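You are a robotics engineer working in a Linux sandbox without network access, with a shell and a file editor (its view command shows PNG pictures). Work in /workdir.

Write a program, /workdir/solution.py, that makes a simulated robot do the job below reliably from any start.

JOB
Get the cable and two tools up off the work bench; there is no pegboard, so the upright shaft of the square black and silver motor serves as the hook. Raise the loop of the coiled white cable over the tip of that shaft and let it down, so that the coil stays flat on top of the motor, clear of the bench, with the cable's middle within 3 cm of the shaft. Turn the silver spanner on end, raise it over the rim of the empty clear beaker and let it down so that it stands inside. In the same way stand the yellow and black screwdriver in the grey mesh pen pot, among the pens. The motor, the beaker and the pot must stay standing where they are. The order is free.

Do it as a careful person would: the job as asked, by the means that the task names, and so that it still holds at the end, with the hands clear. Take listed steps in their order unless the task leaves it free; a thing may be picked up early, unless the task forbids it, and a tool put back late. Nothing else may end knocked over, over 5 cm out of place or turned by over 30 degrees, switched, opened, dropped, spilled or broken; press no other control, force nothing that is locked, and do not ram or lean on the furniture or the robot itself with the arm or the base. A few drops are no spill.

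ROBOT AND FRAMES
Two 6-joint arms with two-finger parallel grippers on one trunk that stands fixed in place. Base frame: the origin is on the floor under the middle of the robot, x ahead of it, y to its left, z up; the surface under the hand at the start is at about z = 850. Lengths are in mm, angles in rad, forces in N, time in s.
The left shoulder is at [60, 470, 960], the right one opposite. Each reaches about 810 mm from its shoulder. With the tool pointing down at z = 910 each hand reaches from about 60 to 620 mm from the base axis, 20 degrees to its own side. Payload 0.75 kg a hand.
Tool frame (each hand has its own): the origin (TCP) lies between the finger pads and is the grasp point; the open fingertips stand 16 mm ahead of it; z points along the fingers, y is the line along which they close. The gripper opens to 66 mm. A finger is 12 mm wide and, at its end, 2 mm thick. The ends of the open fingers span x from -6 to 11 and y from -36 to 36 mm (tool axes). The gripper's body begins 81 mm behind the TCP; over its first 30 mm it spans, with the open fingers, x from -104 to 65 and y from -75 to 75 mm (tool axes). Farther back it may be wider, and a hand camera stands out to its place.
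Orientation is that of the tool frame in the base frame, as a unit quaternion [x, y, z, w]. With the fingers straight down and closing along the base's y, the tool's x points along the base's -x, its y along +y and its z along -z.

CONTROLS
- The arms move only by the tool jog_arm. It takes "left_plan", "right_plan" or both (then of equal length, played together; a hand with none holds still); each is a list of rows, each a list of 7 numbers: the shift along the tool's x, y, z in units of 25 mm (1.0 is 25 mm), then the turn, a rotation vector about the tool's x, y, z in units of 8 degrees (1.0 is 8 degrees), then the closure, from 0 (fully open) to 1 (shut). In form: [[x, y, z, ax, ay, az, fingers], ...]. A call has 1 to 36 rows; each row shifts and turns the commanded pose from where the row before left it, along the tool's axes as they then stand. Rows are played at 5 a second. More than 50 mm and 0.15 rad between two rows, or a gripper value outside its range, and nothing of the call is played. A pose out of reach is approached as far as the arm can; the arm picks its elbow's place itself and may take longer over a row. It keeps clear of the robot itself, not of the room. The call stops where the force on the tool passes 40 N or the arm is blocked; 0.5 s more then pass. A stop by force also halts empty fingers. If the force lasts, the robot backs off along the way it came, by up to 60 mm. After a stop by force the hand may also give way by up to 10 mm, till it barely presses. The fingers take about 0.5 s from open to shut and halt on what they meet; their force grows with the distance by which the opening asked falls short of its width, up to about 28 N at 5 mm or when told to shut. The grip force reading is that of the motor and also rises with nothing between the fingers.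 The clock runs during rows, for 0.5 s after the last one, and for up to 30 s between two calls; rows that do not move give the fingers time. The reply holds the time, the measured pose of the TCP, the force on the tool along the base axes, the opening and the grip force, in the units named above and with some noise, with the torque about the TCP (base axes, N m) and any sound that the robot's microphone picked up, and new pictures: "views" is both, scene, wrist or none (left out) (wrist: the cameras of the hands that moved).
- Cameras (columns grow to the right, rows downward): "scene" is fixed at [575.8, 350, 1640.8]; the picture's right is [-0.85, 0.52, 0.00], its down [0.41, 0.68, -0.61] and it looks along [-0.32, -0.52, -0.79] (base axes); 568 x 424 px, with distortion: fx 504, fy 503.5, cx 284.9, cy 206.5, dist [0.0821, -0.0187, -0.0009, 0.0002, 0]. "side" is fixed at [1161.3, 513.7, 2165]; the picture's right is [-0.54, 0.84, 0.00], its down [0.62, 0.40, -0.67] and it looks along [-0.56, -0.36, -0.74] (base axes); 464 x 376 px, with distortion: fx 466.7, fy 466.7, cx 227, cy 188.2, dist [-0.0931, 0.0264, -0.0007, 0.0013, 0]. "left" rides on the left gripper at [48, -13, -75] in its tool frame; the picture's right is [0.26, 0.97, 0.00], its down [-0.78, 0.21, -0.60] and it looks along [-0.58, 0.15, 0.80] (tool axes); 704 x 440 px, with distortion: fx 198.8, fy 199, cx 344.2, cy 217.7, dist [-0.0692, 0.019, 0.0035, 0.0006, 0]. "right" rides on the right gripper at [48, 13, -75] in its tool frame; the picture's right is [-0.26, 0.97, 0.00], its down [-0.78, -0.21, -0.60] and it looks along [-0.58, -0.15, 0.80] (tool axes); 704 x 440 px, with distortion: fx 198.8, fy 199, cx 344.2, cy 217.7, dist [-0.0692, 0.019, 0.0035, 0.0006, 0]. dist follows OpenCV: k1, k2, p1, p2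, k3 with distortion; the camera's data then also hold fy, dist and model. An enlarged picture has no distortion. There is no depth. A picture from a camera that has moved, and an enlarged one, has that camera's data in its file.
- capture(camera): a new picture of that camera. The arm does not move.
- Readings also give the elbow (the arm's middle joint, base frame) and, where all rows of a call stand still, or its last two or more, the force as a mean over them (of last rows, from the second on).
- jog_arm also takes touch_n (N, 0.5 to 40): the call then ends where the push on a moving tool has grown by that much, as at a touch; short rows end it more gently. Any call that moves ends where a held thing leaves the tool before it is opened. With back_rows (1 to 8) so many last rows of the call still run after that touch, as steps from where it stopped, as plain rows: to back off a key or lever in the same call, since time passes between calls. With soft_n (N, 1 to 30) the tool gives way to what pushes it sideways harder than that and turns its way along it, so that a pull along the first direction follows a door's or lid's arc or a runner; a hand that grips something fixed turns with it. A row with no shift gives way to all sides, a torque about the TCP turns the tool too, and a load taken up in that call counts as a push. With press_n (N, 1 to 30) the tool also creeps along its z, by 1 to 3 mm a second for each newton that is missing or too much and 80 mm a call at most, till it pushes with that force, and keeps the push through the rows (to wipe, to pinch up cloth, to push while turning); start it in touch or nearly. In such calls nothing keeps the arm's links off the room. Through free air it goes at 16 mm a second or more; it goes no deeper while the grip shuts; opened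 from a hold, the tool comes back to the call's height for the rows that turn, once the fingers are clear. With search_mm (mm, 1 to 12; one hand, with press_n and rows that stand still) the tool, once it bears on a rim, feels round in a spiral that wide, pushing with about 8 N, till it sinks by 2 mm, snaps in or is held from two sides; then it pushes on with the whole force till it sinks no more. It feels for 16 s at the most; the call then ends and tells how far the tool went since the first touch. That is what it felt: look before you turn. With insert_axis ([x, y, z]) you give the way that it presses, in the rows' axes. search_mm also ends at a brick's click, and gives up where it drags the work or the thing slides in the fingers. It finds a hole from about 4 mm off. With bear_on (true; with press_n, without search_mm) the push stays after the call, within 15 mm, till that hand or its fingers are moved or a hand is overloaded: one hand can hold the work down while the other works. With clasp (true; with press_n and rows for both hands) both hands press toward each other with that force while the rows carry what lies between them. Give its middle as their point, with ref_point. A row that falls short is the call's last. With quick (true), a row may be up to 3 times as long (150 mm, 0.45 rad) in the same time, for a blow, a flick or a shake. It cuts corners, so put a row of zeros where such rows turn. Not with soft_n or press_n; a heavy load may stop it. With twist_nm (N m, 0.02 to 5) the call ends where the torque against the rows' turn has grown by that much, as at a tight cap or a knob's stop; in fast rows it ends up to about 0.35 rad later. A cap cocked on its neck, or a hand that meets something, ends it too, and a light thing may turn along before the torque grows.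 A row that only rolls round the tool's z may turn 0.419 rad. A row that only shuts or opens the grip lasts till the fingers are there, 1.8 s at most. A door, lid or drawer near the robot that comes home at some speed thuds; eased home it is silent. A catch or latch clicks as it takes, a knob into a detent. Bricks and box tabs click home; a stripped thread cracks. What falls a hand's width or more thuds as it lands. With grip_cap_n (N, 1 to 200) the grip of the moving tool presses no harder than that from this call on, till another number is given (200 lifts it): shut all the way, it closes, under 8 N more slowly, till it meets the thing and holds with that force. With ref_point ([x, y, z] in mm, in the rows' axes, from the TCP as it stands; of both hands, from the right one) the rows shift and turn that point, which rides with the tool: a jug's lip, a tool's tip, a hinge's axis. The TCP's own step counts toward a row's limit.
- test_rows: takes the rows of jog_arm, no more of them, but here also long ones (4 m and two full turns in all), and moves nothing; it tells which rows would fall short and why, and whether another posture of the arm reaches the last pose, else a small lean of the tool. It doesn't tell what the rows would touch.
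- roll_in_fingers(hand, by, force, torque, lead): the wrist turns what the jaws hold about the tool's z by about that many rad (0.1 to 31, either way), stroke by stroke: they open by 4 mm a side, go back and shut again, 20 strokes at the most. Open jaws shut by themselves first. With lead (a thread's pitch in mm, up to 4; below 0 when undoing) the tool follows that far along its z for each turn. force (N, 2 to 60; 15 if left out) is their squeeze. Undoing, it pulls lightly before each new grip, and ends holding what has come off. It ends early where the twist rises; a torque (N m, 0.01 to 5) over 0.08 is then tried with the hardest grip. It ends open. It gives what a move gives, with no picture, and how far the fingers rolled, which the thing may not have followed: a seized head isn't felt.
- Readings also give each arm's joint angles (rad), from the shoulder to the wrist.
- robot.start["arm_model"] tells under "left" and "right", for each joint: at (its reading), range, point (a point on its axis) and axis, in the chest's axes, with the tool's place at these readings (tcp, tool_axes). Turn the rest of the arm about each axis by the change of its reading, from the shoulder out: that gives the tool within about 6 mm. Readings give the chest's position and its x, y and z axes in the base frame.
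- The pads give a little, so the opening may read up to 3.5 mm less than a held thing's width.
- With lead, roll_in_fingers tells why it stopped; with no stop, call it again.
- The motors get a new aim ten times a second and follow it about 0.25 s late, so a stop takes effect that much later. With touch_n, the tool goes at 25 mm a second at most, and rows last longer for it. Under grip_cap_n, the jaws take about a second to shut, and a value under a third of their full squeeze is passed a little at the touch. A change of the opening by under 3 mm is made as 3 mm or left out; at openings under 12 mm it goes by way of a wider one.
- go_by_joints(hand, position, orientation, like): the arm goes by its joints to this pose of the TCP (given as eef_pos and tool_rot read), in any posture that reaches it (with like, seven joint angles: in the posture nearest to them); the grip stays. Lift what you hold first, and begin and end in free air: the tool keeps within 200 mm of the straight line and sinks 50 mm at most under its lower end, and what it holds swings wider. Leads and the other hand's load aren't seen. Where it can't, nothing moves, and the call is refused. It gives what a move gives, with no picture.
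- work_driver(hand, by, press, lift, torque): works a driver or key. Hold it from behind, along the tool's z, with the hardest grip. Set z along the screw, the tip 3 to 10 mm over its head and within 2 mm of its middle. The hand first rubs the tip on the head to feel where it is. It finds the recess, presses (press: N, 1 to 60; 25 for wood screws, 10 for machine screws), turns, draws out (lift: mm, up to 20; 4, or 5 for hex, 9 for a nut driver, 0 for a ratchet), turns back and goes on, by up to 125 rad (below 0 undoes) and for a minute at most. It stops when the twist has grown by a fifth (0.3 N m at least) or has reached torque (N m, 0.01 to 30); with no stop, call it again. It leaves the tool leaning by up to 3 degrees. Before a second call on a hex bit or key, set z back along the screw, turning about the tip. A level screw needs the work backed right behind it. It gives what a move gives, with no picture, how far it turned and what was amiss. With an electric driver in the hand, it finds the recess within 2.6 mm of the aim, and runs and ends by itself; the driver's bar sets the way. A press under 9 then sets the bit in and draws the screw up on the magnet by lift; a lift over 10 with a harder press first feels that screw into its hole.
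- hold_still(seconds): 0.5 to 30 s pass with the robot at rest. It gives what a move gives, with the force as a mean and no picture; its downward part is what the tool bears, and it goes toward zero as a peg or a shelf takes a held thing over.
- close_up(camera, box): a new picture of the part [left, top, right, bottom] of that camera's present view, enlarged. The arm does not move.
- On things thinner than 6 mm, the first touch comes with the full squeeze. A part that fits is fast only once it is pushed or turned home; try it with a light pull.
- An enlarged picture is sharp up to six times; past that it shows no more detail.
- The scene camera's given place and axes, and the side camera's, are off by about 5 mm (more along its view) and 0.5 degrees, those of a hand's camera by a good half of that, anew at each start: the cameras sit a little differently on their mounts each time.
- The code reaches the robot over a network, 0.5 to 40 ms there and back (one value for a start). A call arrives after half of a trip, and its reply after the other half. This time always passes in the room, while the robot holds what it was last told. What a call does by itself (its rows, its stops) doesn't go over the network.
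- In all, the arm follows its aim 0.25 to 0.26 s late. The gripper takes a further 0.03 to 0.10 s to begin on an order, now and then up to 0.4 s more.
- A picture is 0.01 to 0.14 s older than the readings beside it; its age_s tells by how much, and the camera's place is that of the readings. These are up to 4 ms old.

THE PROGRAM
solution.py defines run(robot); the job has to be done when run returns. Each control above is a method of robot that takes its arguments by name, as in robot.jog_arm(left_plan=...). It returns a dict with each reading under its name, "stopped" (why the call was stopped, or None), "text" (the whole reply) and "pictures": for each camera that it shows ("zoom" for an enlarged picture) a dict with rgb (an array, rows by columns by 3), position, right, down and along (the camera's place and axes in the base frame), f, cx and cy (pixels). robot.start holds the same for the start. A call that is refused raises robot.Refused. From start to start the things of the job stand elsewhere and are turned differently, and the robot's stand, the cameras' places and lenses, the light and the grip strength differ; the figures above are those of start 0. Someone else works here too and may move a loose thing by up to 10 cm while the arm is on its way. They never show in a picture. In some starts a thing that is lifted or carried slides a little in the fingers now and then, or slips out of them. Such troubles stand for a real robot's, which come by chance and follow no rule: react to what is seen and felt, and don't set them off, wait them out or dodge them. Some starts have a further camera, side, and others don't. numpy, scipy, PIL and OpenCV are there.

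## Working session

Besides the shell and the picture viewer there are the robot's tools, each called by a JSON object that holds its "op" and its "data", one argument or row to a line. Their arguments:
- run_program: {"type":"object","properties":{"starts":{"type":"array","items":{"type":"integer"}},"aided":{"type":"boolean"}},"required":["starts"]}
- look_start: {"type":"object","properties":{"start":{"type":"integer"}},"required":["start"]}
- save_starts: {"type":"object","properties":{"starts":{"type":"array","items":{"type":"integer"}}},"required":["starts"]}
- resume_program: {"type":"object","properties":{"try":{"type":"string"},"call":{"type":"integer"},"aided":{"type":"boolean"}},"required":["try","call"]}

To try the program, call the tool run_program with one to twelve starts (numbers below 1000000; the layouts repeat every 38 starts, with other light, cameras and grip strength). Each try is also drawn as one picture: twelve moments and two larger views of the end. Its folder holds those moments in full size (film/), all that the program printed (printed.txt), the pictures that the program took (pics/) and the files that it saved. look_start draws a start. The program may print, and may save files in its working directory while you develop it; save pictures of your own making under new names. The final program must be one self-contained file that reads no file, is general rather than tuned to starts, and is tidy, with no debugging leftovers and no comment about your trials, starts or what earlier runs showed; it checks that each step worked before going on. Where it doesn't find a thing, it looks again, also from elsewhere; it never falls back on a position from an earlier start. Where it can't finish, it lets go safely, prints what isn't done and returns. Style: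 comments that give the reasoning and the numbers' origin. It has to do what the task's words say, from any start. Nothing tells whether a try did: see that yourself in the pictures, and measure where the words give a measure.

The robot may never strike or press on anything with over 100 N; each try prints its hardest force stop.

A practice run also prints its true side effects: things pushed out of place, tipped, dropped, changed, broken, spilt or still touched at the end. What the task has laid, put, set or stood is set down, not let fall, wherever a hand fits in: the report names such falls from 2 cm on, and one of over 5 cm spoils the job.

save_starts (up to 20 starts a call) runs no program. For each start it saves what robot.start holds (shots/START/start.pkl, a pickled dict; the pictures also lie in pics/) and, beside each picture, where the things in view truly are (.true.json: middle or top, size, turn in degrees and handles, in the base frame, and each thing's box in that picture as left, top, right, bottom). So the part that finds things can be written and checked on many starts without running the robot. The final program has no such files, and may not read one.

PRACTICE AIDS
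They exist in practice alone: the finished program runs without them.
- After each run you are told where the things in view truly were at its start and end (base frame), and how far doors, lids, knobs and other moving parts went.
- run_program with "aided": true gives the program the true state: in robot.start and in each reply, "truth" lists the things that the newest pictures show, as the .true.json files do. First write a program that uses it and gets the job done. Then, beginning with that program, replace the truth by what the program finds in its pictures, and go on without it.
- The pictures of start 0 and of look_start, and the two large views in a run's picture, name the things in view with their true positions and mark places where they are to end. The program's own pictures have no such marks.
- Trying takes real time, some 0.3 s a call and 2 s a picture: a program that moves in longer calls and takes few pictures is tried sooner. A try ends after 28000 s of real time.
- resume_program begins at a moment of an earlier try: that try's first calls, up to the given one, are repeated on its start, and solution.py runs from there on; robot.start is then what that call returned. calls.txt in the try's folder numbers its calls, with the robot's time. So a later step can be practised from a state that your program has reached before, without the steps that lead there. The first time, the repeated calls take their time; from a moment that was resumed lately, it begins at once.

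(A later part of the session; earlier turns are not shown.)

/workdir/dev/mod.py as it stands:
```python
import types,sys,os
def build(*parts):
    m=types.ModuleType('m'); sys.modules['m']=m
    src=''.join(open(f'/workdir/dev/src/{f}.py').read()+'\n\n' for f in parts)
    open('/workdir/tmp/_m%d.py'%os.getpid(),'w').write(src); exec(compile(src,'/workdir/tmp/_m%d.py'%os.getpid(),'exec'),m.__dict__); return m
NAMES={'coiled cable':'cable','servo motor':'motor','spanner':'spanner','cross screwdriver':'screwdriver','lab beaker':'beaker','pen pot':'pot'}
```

{"op": "run_program", "data": {
  "starts": [205,218,225,228,251,261,271,272,217,212],
  "aided": true
}}

```text
start 205: the program ran to its end; ended at 215 s after 118 calls; force stops 0; side effects: none; picture: runs/031_start205/film.png
truly, at the start (base frame, mm): coiled cable middle [374.0, -152.0, 857.0], turned -90.0 degrees; servo motor middle [539.0, -179.0, 897.0], turned 19.0 degrees; spanner middle [296.0, -190.0, 854.0], turned 94.0 degrees; beaker top [397.0, -377.0, 854.0], turned 4.0 degrees; cross screwdriver middle [416.0, 258.0, 865.0], turned 168.0 degrees; pen pot top [489.0, -46.0, 854.0], turned -71.0 degrees; ballpoint pen middle [480.0, -19.0, 924.0], turned -71.0 degrees; ballpoint pen middle [471.0, -68.0, 924.0], turned -70.0 degrees; pen pot middle [489.0, -46.0, 899.0], turned -71.0 degrees; ballpoint pen middle [516.0, -52.0, 924.0], turned -71.0 degrees; lab beaker middle [395.0, -377.0, 897.0], turned 4.0 degrees; wooden ball middle [602.0, 64.0, 879.0], turned -90.0 degrees; blue ball middle [602.0, 140.0, 882.0], turned -90.0 degrees; turntable switch middle [572.0, -230.0, 905.0], turned to -25.0 degrees (shut -25.0, open 25.0); red ball middle [602.0, 216.0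, 884.0], turned -90.0 degrees; roll timer switch middle [673.0, -45.0, 900.0], turned to -25.0 degrees (shut -25.0, open 25.0)
truly, at the end (base frame, mm): coiled cable middle [532.0, -177.0, 927.0], turned -177.0 degrees; servo motor middle [539.0, -179.0, 897.0], turned 19.0 degrees; spanner middle [414.0, -381.0, 929.0], turned 167.0 degrees; beaker top [396.0, -377.0, 854.0], turned 4.0 degrees; cross screwdriver middle [492.0, -26.0, 941.0], turned -97.0 degrees; pen pot top [489.0, -47.0, 854.0], turned -71.0 degrees; lab beaker middle [395.0, -377.0, 897.0], turned 4.0 degrees; jar lid middle [340.0, 630.0, 949.0], turned -90.0 degrees; ballpoint pen middle [471.0, -68.0, 924.0], turned -70.0 degrees; hex key middle [410.0, -535.0, 853.0], turned -90.0 degrees; bead jar middle [340.0, 630.0, 901.0], turned -90.0 degrees; turntable switch middle [572.0, -230.0, 905.0], turned to -25.0 degrees (shut -25.0, open 25.0); ballpoint pen middle [479.0, -21.0, 924.0], turned -72.0 degrees
truly, parts that move: turntable switch turns from -25 (shut) to 25 (open) degrees: -25 at the start, -25 to -25 on the way, -25 at the end; roll timer switch turns from -25 (shut) to 25 (open) degrees: -25 at the start, -25 to -25 on the way, -25 at the end; speed dial turns from -50 (shut) to 50 (open) degrees: -50 at the start, -50 to -50 on the way, -50 at the end; reset button slides from 0 (shut) to 4 (open) mm: -0 at the start, -0 to -0 on the way, -0 at the end; turntable platter turns from 0 (shut) to 360 (open) degrees: 0 at the start, 0 to 0 on the way, 0 at the end; touch meter switch turns from -25 (shut) to 25 (open) degrees: 25 at the start, 25 to 25 on the way, 25 at the end; zero button slides from 0 (shut) to 4 (open) mm: -0 at the start, -0 to -0 on the way, -0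 at the end; touch meter cup slides from -1 (shut) to 6 (open) mm: 0 at the start, 0 to 0 on the way, 0 at the end
The cable is in its place at the motor.
The spanner is in its place at the beaker.
The screwdriver is in its place at the pot.

start 218: the program ran to its end; ended at 2051 s after 982 calls; force stops 1, the hardest at 40 N; side effects: pen pot tipped; pot pen tipped; pot pen tipped; pot pen tipped; usb cable on the floor; pot pen was pushed out of place; picture: runs/031_start218/film.png
truly, at the start (base frame, mm): coiled cable middle [252.0, -6.0, 857.0], turned -90.0 degrees; servo motor middle [500.0, -141.0, 897.0], turned 152.0 degrees; spanner middle [249.0, -312.0, 854.0], turned 85.0 degrees; beaker top [407.0, -244.0, 854.0], turned 100.0 degrees; cross screwdriver middle [325.0, 178.0, 865.0], turned -17.0 degrees; pen pot top [355.0, -65.0, 854.0], turned 11.0 degrees; ballpoint pen middle [364.0, -39.0, 924.0], turned 11.0 degrees; lab beaker middle [407.0, -246.0, 897.0], turned 100.0 degrees; ballpoint pen middle [327.0, -71.0, 924.0], turned 11.0 degrees; ballpoint pen middle [374.0, -86.0, 924.0], turned 12.0 degrees; turntable switch middle [522.0, -230.0, 905.0], turned to -25.0 degrees (shut -25.0, open 25.0); pen pot middle [355.0, -65.0, 899.0], turned 11.0 degrees; speed dial middle [528.0, -380.0, 910.0], turned to -50.0 degrees (shut -50.0, open 50.0); wooden ball middle [487.0, 99.0, 879.0], turned -90.0 degrees; blue ball middle [487.0, 175.0, 882.0], turned -90.0 degrees; turntable platter middle [675.0, -318.0, 906.0], turned to 0.0 degrees (shut 0.0, open 360.0)
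truly, at the end (base frame, mm): coiled cable middle [378.0, 355.0, 7.0], turned -46.0 degrees; servo motor middle [502.0, -142.0, 897.0], turned 151.0 degrees; spanner middle [471.0, -452.0, 854.0], turned -81.0 degrees; beaker top [407.0, -244.0, 854.0], turned 100.0 degrees; cross screwdriver middle [434.0, -43.0, 863.0], turned -68.0 degrees; pen pot top [87.0, 242.0, 872.0], turned -149.0 degrees; pen pot middle [62.0, 280.0, 872.0], turned -149.0 degrees; lab beaker middle [407.0, -246.0, 897.0], turned 100.0 degrees; hex key middle [295.0, -500.0, 853.0], turned -90.0 degrees; jar lid middle [290.0, 630.0, 949.0], turned -90.0 degrees; red ball middle [488.0, 251.0, 884.0], turned -90.0 degrees; ballpoint pen middle [485.0, 357.0, 854.0], turned 33.0 degrees; blue ball middle [488.0, 176.0, 882.0], turned -90.0 degrees; turntable switch middle [522.0, -230.0, 905.0], turned to -25.0 degrees (shut -25.0, open 25.0); speed dial middle [528.0, -380.0, 910.0], turned to -50.0 degrees (shut -50.0, open 50.0); bead jar middle [290.0, 630.0, 901.0], turned -90.0 degrees
truly, parts that move: turntable switch turns from -25 (shut) to 25 (open) degrees: -25 at the start, -25 to -25 on the way, -25 at the end; speed dial turns from -50 (shut) to 50 (open) degrees: -50 at the start, -50 to -50 on the way, -50 at the end; turntable platter turns from 0 (shut) to 360 (open) degrees: 0 at the start, 0 to 0 on the way, 0 at the end; reset button slides from 0 (shut) to 4 (open) mm: -0 at the start, -0 to -0 on the way, -0 at the end; grey bench drawer slides from 0 (shut) to 330 (open) mm: 0 at the start, 0 to 0 on the way, 0 at the end; roll timer switch turns from -25 (shut) to 25 (open) degrees: -25 at the start, -25 to -25 on the way, -25 at the end; bench scale tare button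 slides from 0 (shut) to 2 (open) mm: -0 at the start, -0 to -0 on the way, -0 at the end; touch meter switch turns from -25 (shut) to 25 (open) degrees: 25 at the start, 25 to 25 on the way, 25 at the end
Setback: the cable could not be brought into place.
Setback: the cable could not be brought into place.
Setback: the cable could not be brought into place.
Setback: the spanner could not be brought into place.
Setback: the right arm was stopped in row 11 (right hand): the held thing left the tool; the commanded pose is now the measured one.
Setback: no hand can take it from where it lies.
Setback: the right arm was stopped in row 5 (right hand): the force on the tool passed its limit at 40 N (the readings are from after the stop); the commanded pose is now the measured one.
Setback: the cable could not be brought into place.
Setback: the cable could not be brought into place.
Setback: no hand can take it from where it lies.
Setback: no hand can take it from where it lies.
Setback: no hand can take it from where it lies.
Setback: the cable could not be brought into place.
Setback: the pot is nowhere to be seen.
Setback: the pot is nowhere to be seen.
Setback: the pot is nowhere to be seen.
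Setback: the fingers met something above the screwdriver.
Setback: the fingers met something above the screwdriver.
Setback: the cable is nowhere to be seen.
Setback: the cable is nowhere to be seen.
Setback: no hand can take it from where it lies.
Setback: no hand can take it from where it lies.
Setback: no hand can take it from where it lies.
Setback: the screwdriver could not be brought into place.
Setback: the screwdriver could not be brought into place.
Setback: the screwdriver could not be brought into place.
Not done: the cable is not in its place at the motor.
Not done: the spanner is not in its place at the beaker.
Not done: the screwdriver is not in its place at the pot.

start 225: the program ran to its end; ended at 569 s after 272 calls; force stops 0; side effects: usb cable tipped; picture: runs/031_start225/film.png
truly, at the start (base frame, mm): coiled cable middle [303.0, -69.0, 857.0], turned -90.0 degrees; servo motor middle [471.0, -84.0, 897.0], turned 146.0 degrees; spanner middle [305.0, -264.0, 854.0], turned 88.0 degrees; beaker top [411.0, -189.0, 854.0], turned -144.0 degrees; cross screwdriver middle [354.0, 205.0, 865.0], turned 23.0 degrees; pen pot top [346.0, 49.0, 854.0], turned 100.0 degrees; ballpoint pen middle [320.0, 59.0, 924.0], turned 99.0 degrees; ballpoint pen middle [367.0, 67.0, 924.0], turned 100.0 degrees; ballpoint pen middle [351.0, 21.0, 924.0], turned 100.0 degrees; pen pot middle [346.0, 49.0, 899.0], turned 100.0 degrees; lab beaker middle [412.0, -188.0, 897.0], turned -144.0 degrees; wooden ball middle [519.0, 99.0, 879.0], turned -90.0 degrees; blue ball middle [519.0, 175.0, 882.0], turned -90.0 degrees; red ball middle [519.0, 251.0, 884.0], turned -90.0 degrees; ball tray middle [557.0, 175.0, 863.0], turned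 -90.0 degrees; turntable switch middle [572.0, -230.0, 905.0], turned to -25.0 degrees (shut -25.0, open 25.0)
truly, at the end (base frame, mm): coiled cable middle [382.0, -27.0, 857.0], turned -149.0 degrees; servo motor middle [471.0, -84.0, 897.0], turned 146.0 degrees; spanner middle [406.0, -178.0, 929.0], turned -70.0 degrees; beaker top [414.0, -194.0, 854.0], turned -139.0 degrees; cross screwdriver middle [339.0, 35.0, 943.0], turned 80.0 degrees; pen pot top [346.0, 49.0, 854.0], turned 100.0 degrees; ballpoint pen middle [319.0, 59.0, 924.0], turned 100.0 degrees; lab beaker middle [416.0, -193.0, 897.0], turned -139.0 degrees; ballpoint pen middle [366.0, 68.0, 924.0], turned 101.0 degrees; hex key middle [327.0, -500.0, 853.0], turned -90.0 degrees; ballpoint pen middle [350.0, 25.0, 922.0], turned 118.0 degrees; pen pot middle [346.0, 49.0, 899.0], turned 100.0 degrees; jar lid middle [340.0, 630.0, 949.0], turned -90.0 degrees; red ball middle [519.0, 251.0, 884.0], turned -90.0 degrees; blue ball middle [519.0, 175.0, 882.0], turned -90.0 degrees; bead jar middle [340.0, 630.0, 901.0], turned -90.0 degrees
truly, parts that move: turntable switch turns from -25 (shut) to 25 (open) degrees: -25 at the start, -25 to -25 on the way, -25 at the end; reset button slides from 0 (shut) to 4 (open) mm: -0 at the start, -0 to -0 on the way, -0 at the end; roll timer switch turns from -25 (shut) to 25 (open) degrees: -25 at the start, -25 to -25 on the way, -25 at the end; speed dial turns from -50 (shut) to 50 (open) degrees: -50 at the start, -50 to -50 on the way, -50 at the end; turntable platter turns from 0 (shut) to 360 (open) degrees: 0 at the start, 0 to 0 on the way, 0 at the end; grey bench drawer slides from 0 (shut) to 330 (open) mm: 0 at the start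, 0 to 0 on the way, 0 at the end
Setback: the cable could not be brought into place.
Setback: the right arm was stopped in row 7 (right hand): the held thing left the tool; the commanded pose is now the measured one.
Setback: the cable could not be brought into place.
Setback: no hand can take it from where it lies.
Setback: the spanner could not be brought into place.
Setback: the right arm was stopped in row 18 (right hand): the held thing left the tool; the commanded pose is now the measured one.
Setback: no hand can take it from where it lies.
Setback: no hand can take it from where it lies.
Setback: no hand can take it from where it lies.
Setback: no hand can take it from where it lies.
Setback: no hand can take it from where it lies.
Setback: no hand can take it from where it lies.
Not done: the cable is not in its place at the motor.
The spanner is in its place at the beaker.
The screwdriver is in its place at the pot.

start 228: the program ran to its end; ended at 442 s after 253 calls; force stops 0; side effects: none; picture: runs/031_start228/film.png
truly, at the start (base frame, mm): coiled cable middle [397.0, -96.0, 857.0], turned -90.0 degrees; servo motor middle [537.0, -62.0, 897.0], turned 23.0 degrees; spanner middle [282.0, -282.0, 854.0], turned -150.0 degrees; cross screwdriver middle [297.0, 136.0, 865.0], turned 135.0 degrees; pen pot top [440.0, 101.0, 854.0], turned -90.0 degrees; ballpoint pen middle [416.0, 87.0, 924.0], turned -90.0 degrees; ballpoint pen middle [440.0, 129.0, 924.0], turned -90.0 degrees; ballpoint pen middle [464.0, 87.0, 924.0], turned -90.0 degrees; pen pot middle [440.0, 101.0, 899.0], turned -90.0 degrees; turntable switch middle [522.0, -230.0, 905.0], turned to -25.0 degrees (shut -25.0, open 25.0); lab beaker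 middle [520.0, -164.0, 897.0], turned 47.0 degrees; wooden ball middle [552.0, 130.0, 879.0], turned -90.0 degrees; blue ball middle [552.0, 206.0, 882.0], turned -90.0 degrees; speed dial middle [528.0, -380.0, 910.0], turned to -50.0 degrees (shut -50.0, open 50.0); reset button middle [630.0, -115.0, 899.0], slid to -0.0 (shut 0.0, open 4.0); roll timer switch middle [623.0, -45.0, 900.0], turned to -25.0 degrees (shut -25.0, open 25.0)
truly, at the end (base frame, mm): coiled cable middle [533.0, -64.0, 927.0], turned -132.0 degrees; servo motor middle [537.0, -62.0, 897.0], turned 23.0 degrees; spanner middle [540.0, -158.0, 929.0], turned -165.0 degrees; beaker top [521.0, -163.0, 854.0], turned 47.0 degrees; cross screwdriver middle [451.0, 90.0, 944.0], turned 132.0 degrees; pen pot top [440.0, 101.0, 854.0], turned -89.0 degrees; hex key middle [360.0, -469.0, 853.0], turned -90.0 degrees; ballpoint pen middle [444.0, 128.0, 924.0], turned -89.0 degrees; ballpoint pen middle [447.0, 104.0, 914.0], turned -118.0 degrees; ballpoint pen middle [434.0, 77.0, 921.0], turned -89.0 degrees; jar lid middle [290.0, 630.0, 949.0], turned -90.0 degrees; pen pot middle [440.0, 101.0, 899.0], turned -89.0 degrees; turntable switch middle [522.0, -230.0, 905.0], turned to -25.0 degrees (shut -25.0, open 25.0); speed dial middle [528.0, -380.0, 910.0], turned to -50.0 degrees (shut -50.0, open 50.0); bead jar middle [290.0, 630.0, 901.0], turned -90.0 degrees; lab beaker middle [520.0, -164.0, 897.0], turned 47.0 degrees
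truly, parts that move: turntable switch turns from -25 (shut) to 25 (open) degrees: -25 at the start, -25 to -25 on the way, -25 at the end; speed dial turns from -50 (shut) to 50 (open) degrees: -50 at the start, -50 to -50 on the way, -50 at the end; reset button slides from 0 (shut) to 4 (open) mm: -0 at the start, -0 to -0 on the way, -0 at the end; roll timer switch turns from -25 (shut) to 25 (open) degrees: -25 at the start, -25 to -25 on the way, -25 at the end; bench scale tare button slides from 0 (shut) to 2 (open) mm: -0 at the start, -0 to -0 on the way, -0 at the end; turntable platter turns from 0 (shut) to 360 (open) degrees: 0 at the start, 0 to 0 on the way, 0 at the end; grey bench drawer slides from 0 (shut) to 330 (open) mm: 0 at the start, 0 to 0 on the way, 0 at the end; touch meter switch turns from -25 (shut) to 25 (open) degrees: 25 at the start, 25 to 25 on the way, 25 at the end
Setback: a closer look does not show the beaker.
Setback: a closer look does not show the beaker.
Setback: a closer look does not show the beaker.
Setback: the screwdriver is no longer under the hand.
Setback: a closer look does not show the beaker.
Setback: the beaker is nowhere to be seen.
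Setback: no hand can take it from where it lies.
Setback: no hand can take it from where it lies.
Setback: no hand can take it from where it lies.
The cable is in its place at the motor.
Not done: the spanner is not in its place at the beaker.
The screwdriver is in its place at the pot.

start 251: the program ran to its end; ended at 261 s after 125 calls; force stops 0; side effects: none; picture: runs/031_start251/film.png
truly, at the start (base frame, mm): coiled cable middle [319.0, 0.0, 857.0], turned -90.0 degrees; servo motor middle [416.0, -72.0, 897.0], turned 43.0 degrees; spanner middle [274.0, -292.0, 854.0], turned 111.0 degrees; beaker top [383.0, -344.0, 854.0], turned 93.0 degrees; cross screwdriver middle [308.0, 333.0, 865.0], turned -107.0 degrees; pen pot top [426.0, 207.0, 854.0], turned 121.0 degrees; ballpoint pen middle [398.0, 207.0, 924.0], turned 120.0 degrees; ballpoint pen middle [440.0, 183.0, 924.0], turned 121.0 degrees; ballpoint pen middle [440.0, 231.0, 924.0], turned 121.0 degrees; pen pot middle [426.0, 207.0, 899.0], turned 121.0 degrees; wooden ball middle [552.0, 145.0, 879.0], turned -90.0 degrees; lab beaker middle [383.0, -346.0, 897.0], turned 93.0 degrees; turntable switch middle [522.0, -230.0, 905.0], turned to -25.0 degrees (shut -25.0, open 25.0); blue ball middle [552.0, 221.0, 882.0], turned -90.0 degrees; red ball middle [552.0, 297.0, 884.0], turned -90.0 degrees; ball tray middle [590.0, 221.0, 863.0], turned -90.0 degrees
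truly, at the end (base frame, mm): coiled cable middle [413.0, -81.0, 927.0], turned -89.0 degrees; servo motor middle [416.0, -72.0, 897.0], turned 43.0 degrees; spanner middle [397.0, -358.0, 930.0], turned -52.0 degrees; beaker top [383.0, -344.0, 854.0], turned 93.0 degrees; cross screwdriver middle [420.0, 200.0, 941.0], turned -30.0 degrees; pen pot top [439.0, 197.0, 854.0], turned 120.0 degrees; lab beaker middle [383.0, -346.0, 897.0], turned 93.0 degrees; ballpoint pen middle [413.0, 194.0, 923.0], turned 126.0 degrees; ballpoint pen middle [453.0, 222.0, 924.0], turned 121.0 degrees; ballpoint pen middle [453.0, 173.0, 924.0], turned 120.0 degrees; pen pot middle [439.0, 197.0, 899.0], turned 120.0 degrees; hex key middle [360.0, -454.0, 853.0], turned -90.0 degrees; jar lid middle [290.0, 630.0, 949.0], turned -90.0 degrees; turntable switch middle [522.0, -230.0, 905.0], turned to -25.0 degrees (shut -25.0, open 25.0); bead jar middle [290.0, 630.0, 901.0], turned -90.0 degrees; speed dial middle [528.0, -380.0, 910.0], turned to -50.0 degrees (shut -50.0, open 50.0)
truly, parts that move: turntable switch turns from -25 (shut) to 25 (open) degrees: -25 at the start, -25 to -25 on the way, -25 at the end; bench scale tare button slides from 0 (shut) to 2 (open) mm: -0 at the start, -0 to -0 on the way, -0 at the end; speed dial turns from -50 (shut) to 50 (open) degrees: -50 at the start, -50 to -50 on the way, -50 at the end; roll timer switch turns from -25 (shut) to 25 (open) degrees: -25 at the start, -25 to -25 on the way, -25 at the end; reset button slides from 0 (shut) to 4 (open) mm: -0 at the start, -0 to -0 on the way, -0 at the end; grey bench drawer slides from 0 (shut) to 330 (open) mm: 0 at the start, 0 to 0 on the way, 0 at the end; touch meter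 switch turns from -25 (shut) to 25 (open) degrees: 25 at the start, 25 to 25 on the way, 25 at the end; turntable platter turns from 0 (shut) to 360 (open) degrees: 0 at the start, 0 to 0 on the way, 0 at the end
The cable is in its place at the motor.
The spanner is in its place at the beaker.
The screwdriver is in its place at the pot.

start 261: the program ran to its end; ended at 421 s after 233 calls; force stops 0; side effects: none; picture: runs/031_start261/film.png
truly, at the start (base frame, mm): coiled cable middle [401.0, 43.0, 857.0], turned -90.0 degrees; servo motor middle [453.0, -123.0, 897.0], turned -176.0 degrees; spanner middle [276.0, -332.0, 854.0], turned -87.0 degrees; beaker top [386.0, -296.0, 854.0], turned 32.0 degrees; cross screwdriver middle [257.0, 189.0, 865.0], turned 89.0 degrees; pen pot top [382.0, 161.0, 854.0], turned 178.0 degrees; lab beaker middle [384.0, -297.0, 897.0], turned 32.0 degrees; ballpoint pen middle [367.0, 137.0, 924.0], turned 178.0 degrees; ballpoint pen middle [369.0, 186.0, 924.0], turned 179.0 degrees; ballpoint pen middle [410.0, 160.0, 924.0], turned 178.0 degrees; pen pot middle [382.0, 161.0, 899.0], turned 178.0 degrees; turntable switch middle [522.0, -230.0, 905.0], turned to -25.0 degrees (shut -25.0, open 25.0); speed dial middle [528.0, -380.0, 910.0], turned to -50.0 degrees (shut -50.0, open 50.0); wooden ball middle [505.0, 99.0, 879.0], turned -90.0 degrees; blue ball middle [505.0, 175.0, 882.0], turned -90.0 degrees; hex key middle [313.0, -500.0, 853.0], turned -90.0 degrees
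truly, at the end (base frame, mm): coiled cable middle [446.0, -124.0, 927.0], turned -170.0 degrees; servo motor middle [453.0, -123.0, 897.0], turned -176.0 degrees; spanner middle [404.0, -294.0, 929.0], turned -168.0 degrees; beaker top [385.0, -296.0, 854.0], turned 32.0 degrees; cross screwdriver middle [375.0, 160.0, 941.0], turned 81.0 degrees; pen pot top [378.0, 179.0, 854.0], turned -178.0 degrees; ballpoint pen middle [365.0, 203.0, 924.0], turned -178.0 degrees; ballpoint pen middle [367.0, 181.0, 915.0], turned -169.0 degrees; lab beaker middle [384.0, -297.0, 897.0], turned 32.0 degrees; ballpoint pen middle [406.0, 180.0, 924.0], turned -178.0 degrees; pen pot middle [378.0, 179.0, 899.0], turned -178.0 degrees; hex key middle [313.0, -500.0, 853.0], turned -90.0 degrees; jar lid middle [290.0, 630.0, 949.0], turned -90.0 degrees; red ball middle [505.0, 251.0, 884.0], turned -90.0 degrees; speed dial middle [528.0, -380.0, 910.0], turned to -50.0 degrees (shut -50.0, open 50.0); turntable switch middle [522.0, -230.0, 905.0], turned to -25.0 degrees (shut -25.0, open 25.0)
truly, parts that move: turntable switch turns from -25 (shut) to 25 (open) degrees: -25 at the start, -25 to -25 on the way, -25 at the end; speed dial turns from -50 (shut) to 50 (open) degrees: -50 at the start, -50 to -50 on the way, -50 at the end; reset button slides from 0 (shut) to 4 (open) mm: -0 at the start, -0 to -0 on the way, -0 at the end; turntable platter turns from 0 (shut) to 360 (open) degrees: 0 at the start, 0 to 0 on the way, 0 at the end; roll timer switch turns from -25 (shut) to 25 (open) degrees: -25 at the start, -25 to -25 on the way, -25 at the end; touch meter switch turns from -25 (shut) to 25 (open) degrees: 25 at the start, 25 to 25 on the way, 25 at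 the end
Setback: the right arm was stopped in row 11 (right hand): the held thing left the tool; the commanded pose is now the measured one.
Setback: the fingers did not close well on the cable.
Setback: the left arm was stopped in row 8 (left hand): the held thing left the tool; the commanded pose is now the measured one.
The cable is in its place at the motor.
The spanner is in its place at the beaker.
The screwdriver is in its place at the pot.

start 271: the program ran to its end; ended at 1144 s after 545 calls; force stops 0; side effects: none; picture: runs/031_start271/film.png
truly, at the start (base frame, mm): coiled cable middle [337.0, 4.0, 857.0], turned -90.0 degrees; servo motor middle [355.0, -112.0, 897.0], turned 1.0 degrees; spanner middle [275.0, -165.0, 854.0], turned -104.0 degrees; beaker top [406.0, -212.0, 854.0], turned -106.0 degrees; cross screwdriver middle [257.0, 230.0, 865.0], turned -92.0 degrees; pen pot top [353.0, 186.0, 854.0], turned 0.0 degrees; ballpoint pen middle [325.0, 186.0, 924.0], turned 0.0 degrees; ballpoint pen middle [367.0, 162.0, 924.0], turned 0.0 degrees; ballpoint pen middle [367.0, 210.0, 924.0], turned -1.0 degrees; lab beaker middle [406.0, -210.0, 897.0], turned -106.0 degrees; pen pot middle [353.0, 186.0, 899.0], turned 0.0 degrees; turntable switch middle [522.0, -180.0, 905.0], turned to -25.0 degrees (shut -25.0, open 25.0); wooden ball middle [502.0, 149.0, 879.0], turned -90.0 degrees; speed dial middle [528.0, -330.0, 910.0], turned to -50.0 degrees (shut -50.0, open 50.0); blue ball middle [502.0, 225.0, 882.0], turned -90.0 degrees; red ball middle [502.0, 301.0, 884.0], turned -90.0 degrees
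truly, at the end (base frame, mm): coiled cable middle [359.0, -112.0, 927.0], turned 50.0 degrees; servo motor middle [355.0, -112.0, 897.0], turned 1.0 degrees; spanner middle [254.0, -51.0, 854.0], turned -100.0 degrees; beaker top [406.0, -212.0, 854.0], turned -106.0 degrees; cross screwdriver middle [372.0, 196.0, 940.0], turned -144.0 degrees; pen pot top [353.0, 186.0, 854.0], turned 0.0 degrees; ballpoint pen middle [325.0, 186.0, 924.0], turned 0.0 degrees; ballpoint pen middle [365.0, 209.0, 923.0], turned -4.0 degrees; ballpoint pen middle [367.0, 162.0, 924.0], turned 0.0 degrees; pen pot middle [353.0, 186.0, 899.0], turned 0.0 degrees; lab beaker middle [406.0, -210.0, 897.0], turned -106.0 degrees; hex key middle [310.0, -450.0, 853.0], turned -90.0 degrees; red ball middle [502.0, 301.0, 884.0], turned -90.0 degrees; speed dial middle [528.0, -330.0, 910.0], turned to -50.0 degrees (shut -50.0, open 50.0); blue ball middle [502.0, 225.0, 882.0], turned -90.0 degrees; turntable switch middle [522.0, -180.0, 905.0], turned to -25.0 degrees (shut -25.0, open 25.0)
truly, parts that move: turntable switch turns from -25 (shut) to 25 (open) degrees: -25 at the start, -25 to -25 on the way, -25 at the end; speed dial turns from -50 (shut) to 50 (open) degrees: -50 at the start, -50 to -50 on the way, -50 at the end; reset button slides from 0 (shut) to 4 (open) mm: -0 at the start, -0 to -0 on the way, -0 at the end; roll timer switch turns from -25 (shut) to 25 (open) degrees: -25 at the start, -25 to -25 on the way, -25 at the end; grey bench drawer slides from 0 (shut) to 330 (open) mm: 0 at the start, 0 to 0 on the way, 0 at the end; turntable platter turns from 0 (shut) to 360 (open) degrees: 0 at the start, 0 to 0 on the way, 0 at the end; bench scale tare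 button slides from 0 (shut) to 2 (open) mm: -0 at the start, -0 to -0 on the way, -0 at the end
Setback: the spanner could not be brought into place.
Setback: the spanner is not between the fingers.
Setback: the spanner could not be brought into place.
Setback: the spanner could not be brought into place.
Setback: the spanner could not be brought into place.
Setback: the spanner could not be brought into place.
Setback: the spanner could not be brought into place.
Setback: the spanner could not be brought into place.
Setback: the spanner could not be brought into place.
The cable is in its place at the motor.
Not done: the spanner is not in its place at the beaker.
The screwdriver is in its place at the pot.

start 272: the program ran to its end; ended at 665 s after 353 calls; force stops 0; side effects: beaker tipped; beaker was pushed out of place; picture: runs/031_start272/film.png
truly, at the start (base frame, mm): coiled cable middle [252.0, -47.0, 857.0], turned -90.0 degrees; servo motor middle [425.0, -121.0, 897.0], turned -48.0 degrees; spanner middle [276.0, -224.0, 854.0], turned 84.0 degrees; beaker top [402.0, -278.0, 854.0], turned -3.0 degrees; cross screwdriver middle [305.0, 217.0, 865.0], turned 110.0 degrees; pen pot top [346.0, 45.0, 854.0], turned 92.0 degrees; ballpoint pen middle [322.0, 59.0, 924.0], turned 91.0 degrees; ballpoint pen middle [347.0, 17.0, 924.0], turned 92.0 degrees; ballpoint pen middle [370.0, 60.0, 924.0], turned 92.0 degrees; pen pot middle [346.0, 45.0, 899.0], turned 92.0 degrees; lab beaker middle [400.0, -278.0, 897.0], turned -3.0 degrees; wooden ball middle [470.0, 99.0, 879.0], turned -90.0 degrees; turntable switch middle [522.0, -230.0, 905.0], turned to -25.0 degrees (shut -25.0, open 25.0); blue ball middle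 [470.0, 175.0, 882.0], turned -90.0 degrees; speed dial middle [528.0, -380.0, 910.0], turned to -50.0 degrees (shut -50.0, open 50.0); red ball middle [470.0, 251.0, 884.0], turned -90.0 degrees
truly, at the end (base frame, mm): coiled cable middle [414.0, -112.0, 927.0], turned 100.0 degrees; servo motor middle [422.0, -122.0, 897.0], turned -48.0 degrees; spanner middle [502.0, -248.0, 897.0], turned -11.0 degrees; beaker top [376.0, -233.0, 884.0], turned -84.0 degrees; cross screwdriver middle [358.0, 33.0, 943.0], turned -180.0 degrees; pen pot top [340.0, 40.0, 854.0], turned 93.0 degrees; ballpoint pen middle [316.0, 53.0, 924.0], turned 93.0 degrees; lab beaker middle [419.0, -226.0, 884.0], turned -84.0 degrees; hex key middle [278.0, -500.0, 853.0], turned -90.0 degrees; ballpoint pen middle [360.0, 53.0, 922.0], turned 101.0 degrees; red ball middle [470.0, 251.0, 884.0], turned -90.0 degrees; ballpoint pen middle [341.0, 12.0, 924.0], turned 93.0 degrees; pen pot middle [340.0, 40.0, 899.0], turned 93.0 degrees; jar lid middle [290.0, 630.0, 949.0], turned -90.0 degrees; blue ball middle [470.0, 175.0, 882.0], turned -90.0 degrees; turntable switch middle [522.0, -230.0, 905.0], turned to -25.0 degrees (shut -25.0, open 25.0)
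truly, parts that move: turntable switch turns from -25 (shut) to 25 (open) degrees: -25 at the start, -25 to -25 on the way, -25 at the end; speed dial turns from -50 (shut) to 50 (open) degrees: -50 at the start, -50 to -50 on the way, -50 at the end; touch meter switch turns from -25 (shut) to 25 (open) degrees: 25 at the start, 25 to 25 on the way, 25 at the end; grey bench drawer slides from 0 (shut) to 330 (open) mm: 0 at the start, 0 to 0 on the way, 0 at the end; roll timer switch turns from -25 (shut) to 25 (open) degrees: -25 at the start, -25 to -25 on the way, -25 at the end; reset button slides from 0 (shut) to 4 (open) mm: -0 at the start, -0 to -0 on the way, -0 at the end; bench scale tare button slides from 0 (shut) to 2 (open) mm: -0 at the start, -0 to -0 on the way, -0 at the end; turntable platter turns from 0 (shut) to 360 (open) degrees: 0 at the start, 0 to 0 on the way, 0 at the end
Setback: the beaker is nowhere to be seen.
Setback: the spanner could not be brought into place.
Setback: the right arm was stopped in row 8 (right hand): the held thing left the tool; the commanded pose is now the measured one.
Setback: the screwdriver could not be brought into place.
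Setback: the beaker is nowhere to be seen.
Setback: the beaker is nowhere to be seen.
Setback: no hand can take it from where it lies.
Setback: no hand can take it from where it lies.
Setback: no hand can take it from where it lies.
Setback: no hand can take it from where it lies.
The cable is in its place at the motor.
Not done: the spanner is not in its place at the beaker.
The screwdriver is in its place at the pot.

start 217: the program ran to its end; ended at 285 s after 153 calls; force stops 0; side effects: none; picture: runs/031_start217/film.png
truly, at the start (base frame, mm): coiled cable middle [316.0, 29.0, 857.0], turned -90.0 degrees; servo motor middle [558.0, -24.0, 897.0], turned -9.0 degrees; spanner middle [424.0, -209.0, 854.0], turned 96.0 degrees; beaker top [499.0, -316.0, 854.0], turned -85.0 degrees; cross screwdriver middle [395.0, 150.0, 865.0], turned -98.0 degrees; ballpoint pen middle [487.0, 187.0, 924.0], turned -37.0 degrees; ballpoint pen middle [507.0, 142.0, 924.0], turned -36.0 degrees; pen pot middle [510.0, 170.0, 899.0], turned -37.0 degrees; ballpoint pen middle [536.0, 181.0, 924.0], turned -37.0 degrees; turntable switch middle [572.0, -180.0, 905.0], turned to -25.0 degrees (shut -25.0, open 25.0); lab beaker middle [499.0, -314.0, 897.0], turned -85.0 degrees; speed dial middle [578.0, -330.0, 910.0], turned to -50.0 degrees (shut -50.0, open 50.0); wooden ball middle [631.0, 149.0, 879.0], turned -90.0 degrees; blue ball middle [631.0, 225.0, 882.0], turned -90.0 degrees; red ball middle [631.0, 301.0, 884.0], turned -90.0 degrees; hex key middle [439.0, -450.0, 853.0], turned -90.0 degrees
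truly, at the end (base frame, mm): coiled cable middle [556.0, -33.0, 927.0], turned -87.0 degrees; servo motor middle [558.0, -24.0, 897.0], turned -9.0 degrees; spanner middle [518.0, -317.0, 930.0], turned -1.0 degrees; beaker top [498.0, -316.0, 854.0], turned -85.0 degrees; cross screwdriver middle [521.0, 180.0, 944.0], turned -137.0 degrees; pen pot top [510.0, 170.0, 854.0], turned -37.0 degrees; ballpoint pen middle [487.0, 187.0, 924.0], turned -37.0 degrees; lab beaker middle [498.0, -315.0, 897.0], turned -85.0 degrees; hex key middle [439.0, -450.0, 853.0], turned -90.0 degrees; ballpoint pen middle [505.0, 143.0, 924.0], turned -36.0 degrees; ballpoint pen middle [515.0, 164.0, 914.0], turned 28.0 degrees; pen pot middle [510.0, 170.0, 899.0], turned -37.0 degrees
truly, parts that move: turntable switch turns from -25 (shut) to 25 (open) degrees: -25 at the start, -25 to -25 on the way, -25 at the end; speed dial turns from -50 (shut) to 50 (open) degrees: -50 at the start, -50 to -50 on the way, -50 at the end; reset button slides from 0 (shut) to 4 (open) mm: -0 at the start, -0 to -0 on the way, -0 at the end; roll timer switch turns from -25 (shut) to 25 (open) degrees: -25 at the start, -25 to -25 on the way, -25 at the end; touch meter switch turns from -25 (shut) to 25 (open) degrees: 25 at the start, 25 to 25 on the way, 25 at the end; grey bench drawer slides from 0 (shut) to 330 (open) mm: 0 at the start, 0 to 0 on the way, 0 at the end; turntable platter turns from 0 (shut) to 360 (open) degrees: 0 at the start, 0 to 0 on the way, 0 at the end; zero button slides from 0 (shut) to 4 (open) mm: -0 at the start, -0 to -0 on the way, -0 at the end
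Setback: the hand cannot bring the cable to its place as it holds it.
The cable is in its place at the motor.
The spanner is in its place at the beaker.
The screwdriver is in its place at the pot.

start 212: the program ran to its end; ended at 366 s after 171 calls; force stops 0; side effects: none; picture: runs/031_start212/film.png
truly, at the start (base frame, mm): coiled cable middle [348.0, -60.0, 857.0], turned -90.0 degrees; servo motor middle [533.0, 21.0, 897.0], turned 82.0 degrees; spanner middle [281.0, -264.0, 854.0], turned 30.0 degrees; beaker top [475.0, -166.0, 854.0], turned 120.0 degrees; cross screwdriver middle [358.0, 333.0, 865.0], turned -88.0 degrees; pen pot top [350.0, 72.0, 854.0], turned -44.0 degrees; ballpoint pen middle [330.0, 92.0, 924.0], turned -44.0 degrees; ballpoint pen middle [343.0, 45.0, 924.0], turned -44.0 degrees; ballpoint pen middle [377.0, 79.0, 924.0], turned -45.0 degrees; pen pot middle [350.0, 72.0, 899.0], turned -44.0 degrees; lab beaker middle [476.0, -168.0, 897.0], turned 120.0 degrees; turntable switch middle [522.0, -230.0, 905.0], turned to -25.0 degrees (shut -25.0, open 25.0); speed dial middle [528.0, -380.0, 910.0], turned to -50.0 degrees (shut -50.0, open 50.0); wooden ball middle [552.0, 143.0, 879.0], turned -90.0 degrees; reset button middle [630.0, -115.0, 899.0], slid to -0.0 (shut 0.0, open 4.0); roll timer switch middle [623.0, -45.0, 900.0], turned to -25.0 degrees (shut -25.0, open 25.0)
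truly, at the end (base frame, mm): coiled cable middle [533.0, 9.0, 927.0], turned -118.0 degrees; servo motor middle [533.0, 21.0, 897.0], turned 82.0 degrees; spanner middle [487.0, -181.0, 929.0], turned 145.0 degrees; beaker top [475.0, -165.0, 854.0], turned 120.0 degrees; cross screwdriver middle [330.0, 73.0, 942.0], turned 44.0 degrees; pen pot top [349.0, 80.0, 854.0], turned -43.0 degrees; ballpoint pen middle [328.0, 99.0, 924.0], turned -43.0 degrees; ballpoint pen middle [375.0, 87.0, 924.0], turned -43.0 degrees; ballpoint pen middle [342.0, 54.0, 923.0], turned -31.0 degrees; hex key middle [360.0, -456.0, 853.0], turned -90.0 degrees; pen pot middle [349.0, 80.0, 899.0], turned -43.0 degrees; jar lid middle [290.0, 630.0, 949.0], turned -90.0 degrees; lab beaker middle [476.0, -167.0, 897.0], turned 120.0 degrees; turntable switch middle [522.0, -230.0, 905.0], turned to -25.0 degrees (shut -25.0, open 25.0); speed dial middle [528.0, -380.0, 910.0], turned to -50.0 degrees (shut -50.0, open 50.0); bead jar middle [290.0, 630.0, 901.0], turned -90.0 degrees
truly, parts that move: turntable switch turns from -25 (shut) to 25 (open) degrees: -25 at the start, -25 to -25 on the way, -25 at the end; speed dial turns from -50 (shut) to 50 (open) degrees: -50 at the start, -50 to -50 on the way, -50 at the end; reset button slides from 0 (shut) to 4 (open) mm: -0 at the start, -0 to -0 on the way, -0 at the end; roll timer switch turns from -25 (shut) to 25 (open) degrees: -25 at the start, -25 to -25 on the way, -25 at the end; bench scale tare button slides from 0 (shut) to 2 (open) mm: -0 at the start, -0 to -0 on the way, -0 at the end; turntable platter turns from 0 (shut) to 360 (open) degrees: 0 at the start, 0 to 0 on the way, 0 at the end
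Setback: the screwdriver is no longer under the hand.
The cable is in its place at the motor.
The spanner is in its place at the beaker.
The screwdriver is in its place at the pot.
```

```bash
cd /workdir/dev; python lg.py 031_start218 0 260 q 2>/dev/null | cut -c1-220 | head -60
```

```text
     # lookout cable True <261 22 856 az-92 el0> [[0.92 <250 25 856 az-92 el0>] [0.89 <248 24 856 az-90 el0>] [0.86 <251 28 856 az-93 el0>]] P <220 -40 1024 az-121 el-24>  TRUE [252  -6 857] -90
     # hover cable 0.93 0.94 <261 22 856 az-92 el0> <256 20 856 az-95 el0> P <235 35 918 az-122 el-24> 0.93  TRUE [252  -6 857] -90
     # down cable 0.24 <234 37 867 az-125 el-24> <236 38 868 az-126 el-24>  TRUE [252  -6 857] -90
     # hover cable 0.66 0.78 <261 22 856 az-95 el0> <256 19 856 az-95 el0> P <236 38 867 az-126 el-24> 0.66  TRUE [252  -6 857] -90
     # down cable 0.30 <234 37 867 az-125 el-24> <234 40 868 az-125 el-26>  TRUE [252  -6 857] -90
     # hover cable 0.59 0.72 <261 22 856 az-95 el0> <261 23 856 az-92 el0> P <234 40 867 az-125 el-26> 0.58  TRUE [252  -6 857] -90
     # shut cable 10.60 <238 38 868 az-125 el-26>  TRUE [246  -6 858] -94
     # sight cable 0.40 0.72 1 <508 -128 971 az-135 el0> <508 -118 971 az-136 el1> <500 -138 850 az60 el0> [P] False <497 -100 983 az-165 el-23>  TRUE [ 495 -148  974] -131
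     # sight cable 0.36 0.72 1 <507 -129 972 az-135 el0> <493 -111 972 az-127 el5> <500 -138 850 az60 el0> [P] False <495 -101 979 az-159 el-28>  TRUE [ 494 -159  974] -130
     # sight cable 0.32 1.00 1 <491 -136 973 az-15 el0> <485 -105 973 az5 el0> <500 -138 850 az60 el0> [P] False <474 -159 986 az-53 el-28>  TRUE [ 528 -173  975] -15
     # sight cable 0.29 0.61 1 <508 -128 971 az-134 el0> <516 -116 971 az-142 el2> <500 -138 850 az60 el0> [P] False <497 -101 984 az-173 el-28>  TRUE [ 507 -174  970] -136
     # print Setback: the cable could not be brought into place. 
     # lookout cable True <252 26 856 az-91 el0> [[0.95 <243 30 856 az-96 el0>] [0.91 <239 30 856 az-90 el0>] [0.65 <249 30 856 az-103 el0>]] P <193 -20 1024 az-142 el-24>  TRUE [245  -2 857] -90
     # hover cable 0.95 1.00 <252 26 856 az-96 el0> <245 23 856 az-97 el0> P <232 48 915 az-146 el-23> 0.95  TRUE [245  -2 857] -90
     # down cable -0.56 <232 49 867 az-147 el-24> <232 49 867 az-147 el-24>  TRUE [245  -2 857] -90
     # hover cable 0.57 0.72 <252 26 856 az-97 el0> <248 23 856 az-99 el0> P <232 49 867 az-147 el-24> 0.58  TRUE [245  -2 857] -90
     # shut cable 12.00 <238 50 868 az-147 el-24>  TRUE [242   1 858] -92
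     # sight cable 0.42 0.83 1 <509 -130 978 az-135 el0> <498 -126 978 az-119 el0> <500 -138 850 az60 el0> [P] False <508 -100 989 az174 el-24>  TRUE [ 496 -150  975] -129
     # lowered cable 7.02 <496 -98 935 az175 el-30> <498 -98 942 az174 el-31>  TRUE [ 506 -151  931] -129
     # sight cable 0.51 0.78 1 <521 -121 926 az-119 el-1> <527 -121 926 az-119 el-3> <500 -138 850 az60 el0> [P] True <512 -93 935 az174 el-31>  TRUE [ 506 -151  931] -129
     # sight cable 0.31 0.56 1 <498 -127 970 az-89 el0> <501 -109 970 az-81 el0> <500 -138 850 az60 el0> [P] False <476 -107 977 az-152 el-32>  TRUE [ 490 -164  974] -99
     # sight cable 0.29 0.78 1 <491 -145 974 az30 el0> <479 -173 974 az42 el0> <500 -138 850 az60 el0> [P] False <485 -175 981 az-40 el-33>  TRUE [ 519 -166  981] 16
     # sight cable 0.35 1.00 1 <488 -139 972 az0 el0> <488 -112 972 az4 el1> <500 -138 850 az60 el0> [P] False <467 -161 979 az-70 el-33>  TRUE [ 512 -174  977] -15
     # sight cable 0.30 1.00 1 <492 -142 969 az29 el0> <515 -112 969 az26 el-4> <500 -138 850 az60 el0> [P] False <486 -171 976 az-40 el-33>  TRUE [ 520 -163  976] 16
     # print Setback: the cable could not be brought into place. 
     # lookout cable True <250 34 856 az-89 el0> [[0.96 <240 34 856 az-89 el0>] [0.88 <236 33 856 az-84 el0>] [0.54 <248 33 856 az-98 el0>]] P <242 -1 1026 az-102 el-12>  TRUE [242   6 857] -86
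     # hover cable 0.92 0.94 <250 34 856 az-89 el0> <245 28 856 az-89 el0> P <219 39 917 az-99 el-12> 0.92  TRUE [242   6 857] -86
     # down cable -1.21 <220 38 867 az-99 el-11> <219 38 866 az-100 el-11>  TRUE [242   6 857] -86
     # hover cable 0.75 0.72 <250 34 856 az-89 el0> <250 33 856 az-91 el0> P <219 38 867 az-100 el-11> 0.75  TRUE [242   6 857] -86
     # shut cable 11.00 <220 39 867 az-100 el-11>  TRUE [238   4 857] -89
     # sight cable 0.53 0.83 1 <508 -130 972 az-150 el0> <519 -131 972 az-157 el-1> <500 -138 850 az55 el0> [P] False <497 -102 983 az-160 el-11>  TRUE [ 489 -143  973] -156
     # sight cable 0.49 0.83 1 <507 -131 972 az-150 el0> <508 -131 972 az-150 el-1> <500 -138 850 az55 el0> [P] False <496 -103 986 az-152 el-9>  TRUE [ 478 -145  975] -147
     # lowered cable 4.01 <496 -103 941 az-153 el-7> <500 -100 945 az-153 el-8>  TRUE [ 481 -141  933] -148
     # sight cable 0.70 0.83 1 <519 -125 926 az-150 el0> <518 -123 926 az-150 el-1> <500 -138 850 az55 el0> [P] True <508 -98 941 az-153 el-8>  TRUE [ 481 -141  933] -148
     # sight cable 0.46 0.83 1 <508 -131 972 az-149 el0> <513 -131 972 az-148 el-2> <500 -138 850 az55 el0> [P] False <496 -104 986 az-153 el-6>  TRUE [ 470 -150  980] -148
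     # lowered cable -5.20 <497 -103 942 az-155 el-3> <499 -100 937 az-155 el-5>  TRUE [ 466 -144  930] -152
     # sight cable 0.85 0.83 1 <500 -131 926 az-150 el-1> <499 -132 926 az-156 el0> <500 -138 850 az55 el0> [P] True <488 -104 942 az-155 el-5>  TRUE [ 466 -144  930] -152
     # sight cable 0.47 0.89 1 <509 -133 980 az-165 el0> <507 -134 980 az-161 el-1> <500 -138 850 az55 el0> [P] False <505 -103 997 az-164 el-5>  TRUE [ 477 -144  981] -158
     # sight cable 0.48 0.78 1 <507 -130 975 az-135 el0> <511 -127 975 az-134 el-3> <500 -138 850 az55 el0> [P] False <489 -106 990 az-137 el-3>  TRUE [ 481 -147  977] -133
     # sight cable 0.34 0.61 1 <501 -127 977 az-105 el0> <505 -123 977 az-115 el-5> <500 -138 850 az55 el0> [P] False <474 -115 991 az-108 el0>  TRUE [ 480 -151  980] -103
     # sight cable 0.28 0.56 1 <495 -128 970 az-74 el0> <494 -108 970 az-77 el-6> <500 -138 850 az55 el0> [P] False <466 -131 984 az-67 el5>  TRUE [ 481 -154  974] -63
     # sight cable 0.27 0.56 1 <493 -128 976 az-60 el0> <481 -153 976 az-56 el3> <500 -138 850 az55 el0> [P] False <465 -139 990 az-50 el11>  TRUE [ 483 -172  981] -45
     # print Setback: the cable could not be brought into place. 
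     # lookout spanner True <256 -308 854 az-94 el0> [[0.72 <252 -309 854 az-97 el0>] [0.40 <250 -329 854 az80 el0>] [0.39 <256 -300 854 az77 el0>]] P <261 -246 1024 az-94 el20>  TRUE [ 249 -312  854] 85
     # hover spanner 0.67 0.95 <256 -308 854 az-97 el0> <250 -310 854 az-96 el0> P <260 -273 916 az-97 el19> 0.66  TRUE [ 249 -312  854] 85
     # down spanner -2.05 <259 -273 867 az-96 el20> <261 -271 865 az-96 el20>  TRUE [ 249 -312  854] 85
     # hover spanner 0.39 0.74 <256 -308 854 az-96 el0> <254 -314 854 az-95 el0> P <261 -271 867 az-96 el20> 0.40  TRUE [ 249 -312  854] 85
     # down spanner -0.30 <259 -273 867 az-95 el20> <260 -271 866 az-95 el18>  TRUE [ 249 -312  854] 85
     # hover spanner 0.42 0.74 <256 -308 854 az-95 el0> <256 -307 854 az-95 el0> P <260 -271 867 az-95 el18> 0.41  TRUE [ 249 -312  854] 85
     # shut spanner 13.50 <260 -273 867 az-95 el18>  TRUE [ 248 -312  854] 87
     # print Setback: the spanner could not be brought into place. 
```

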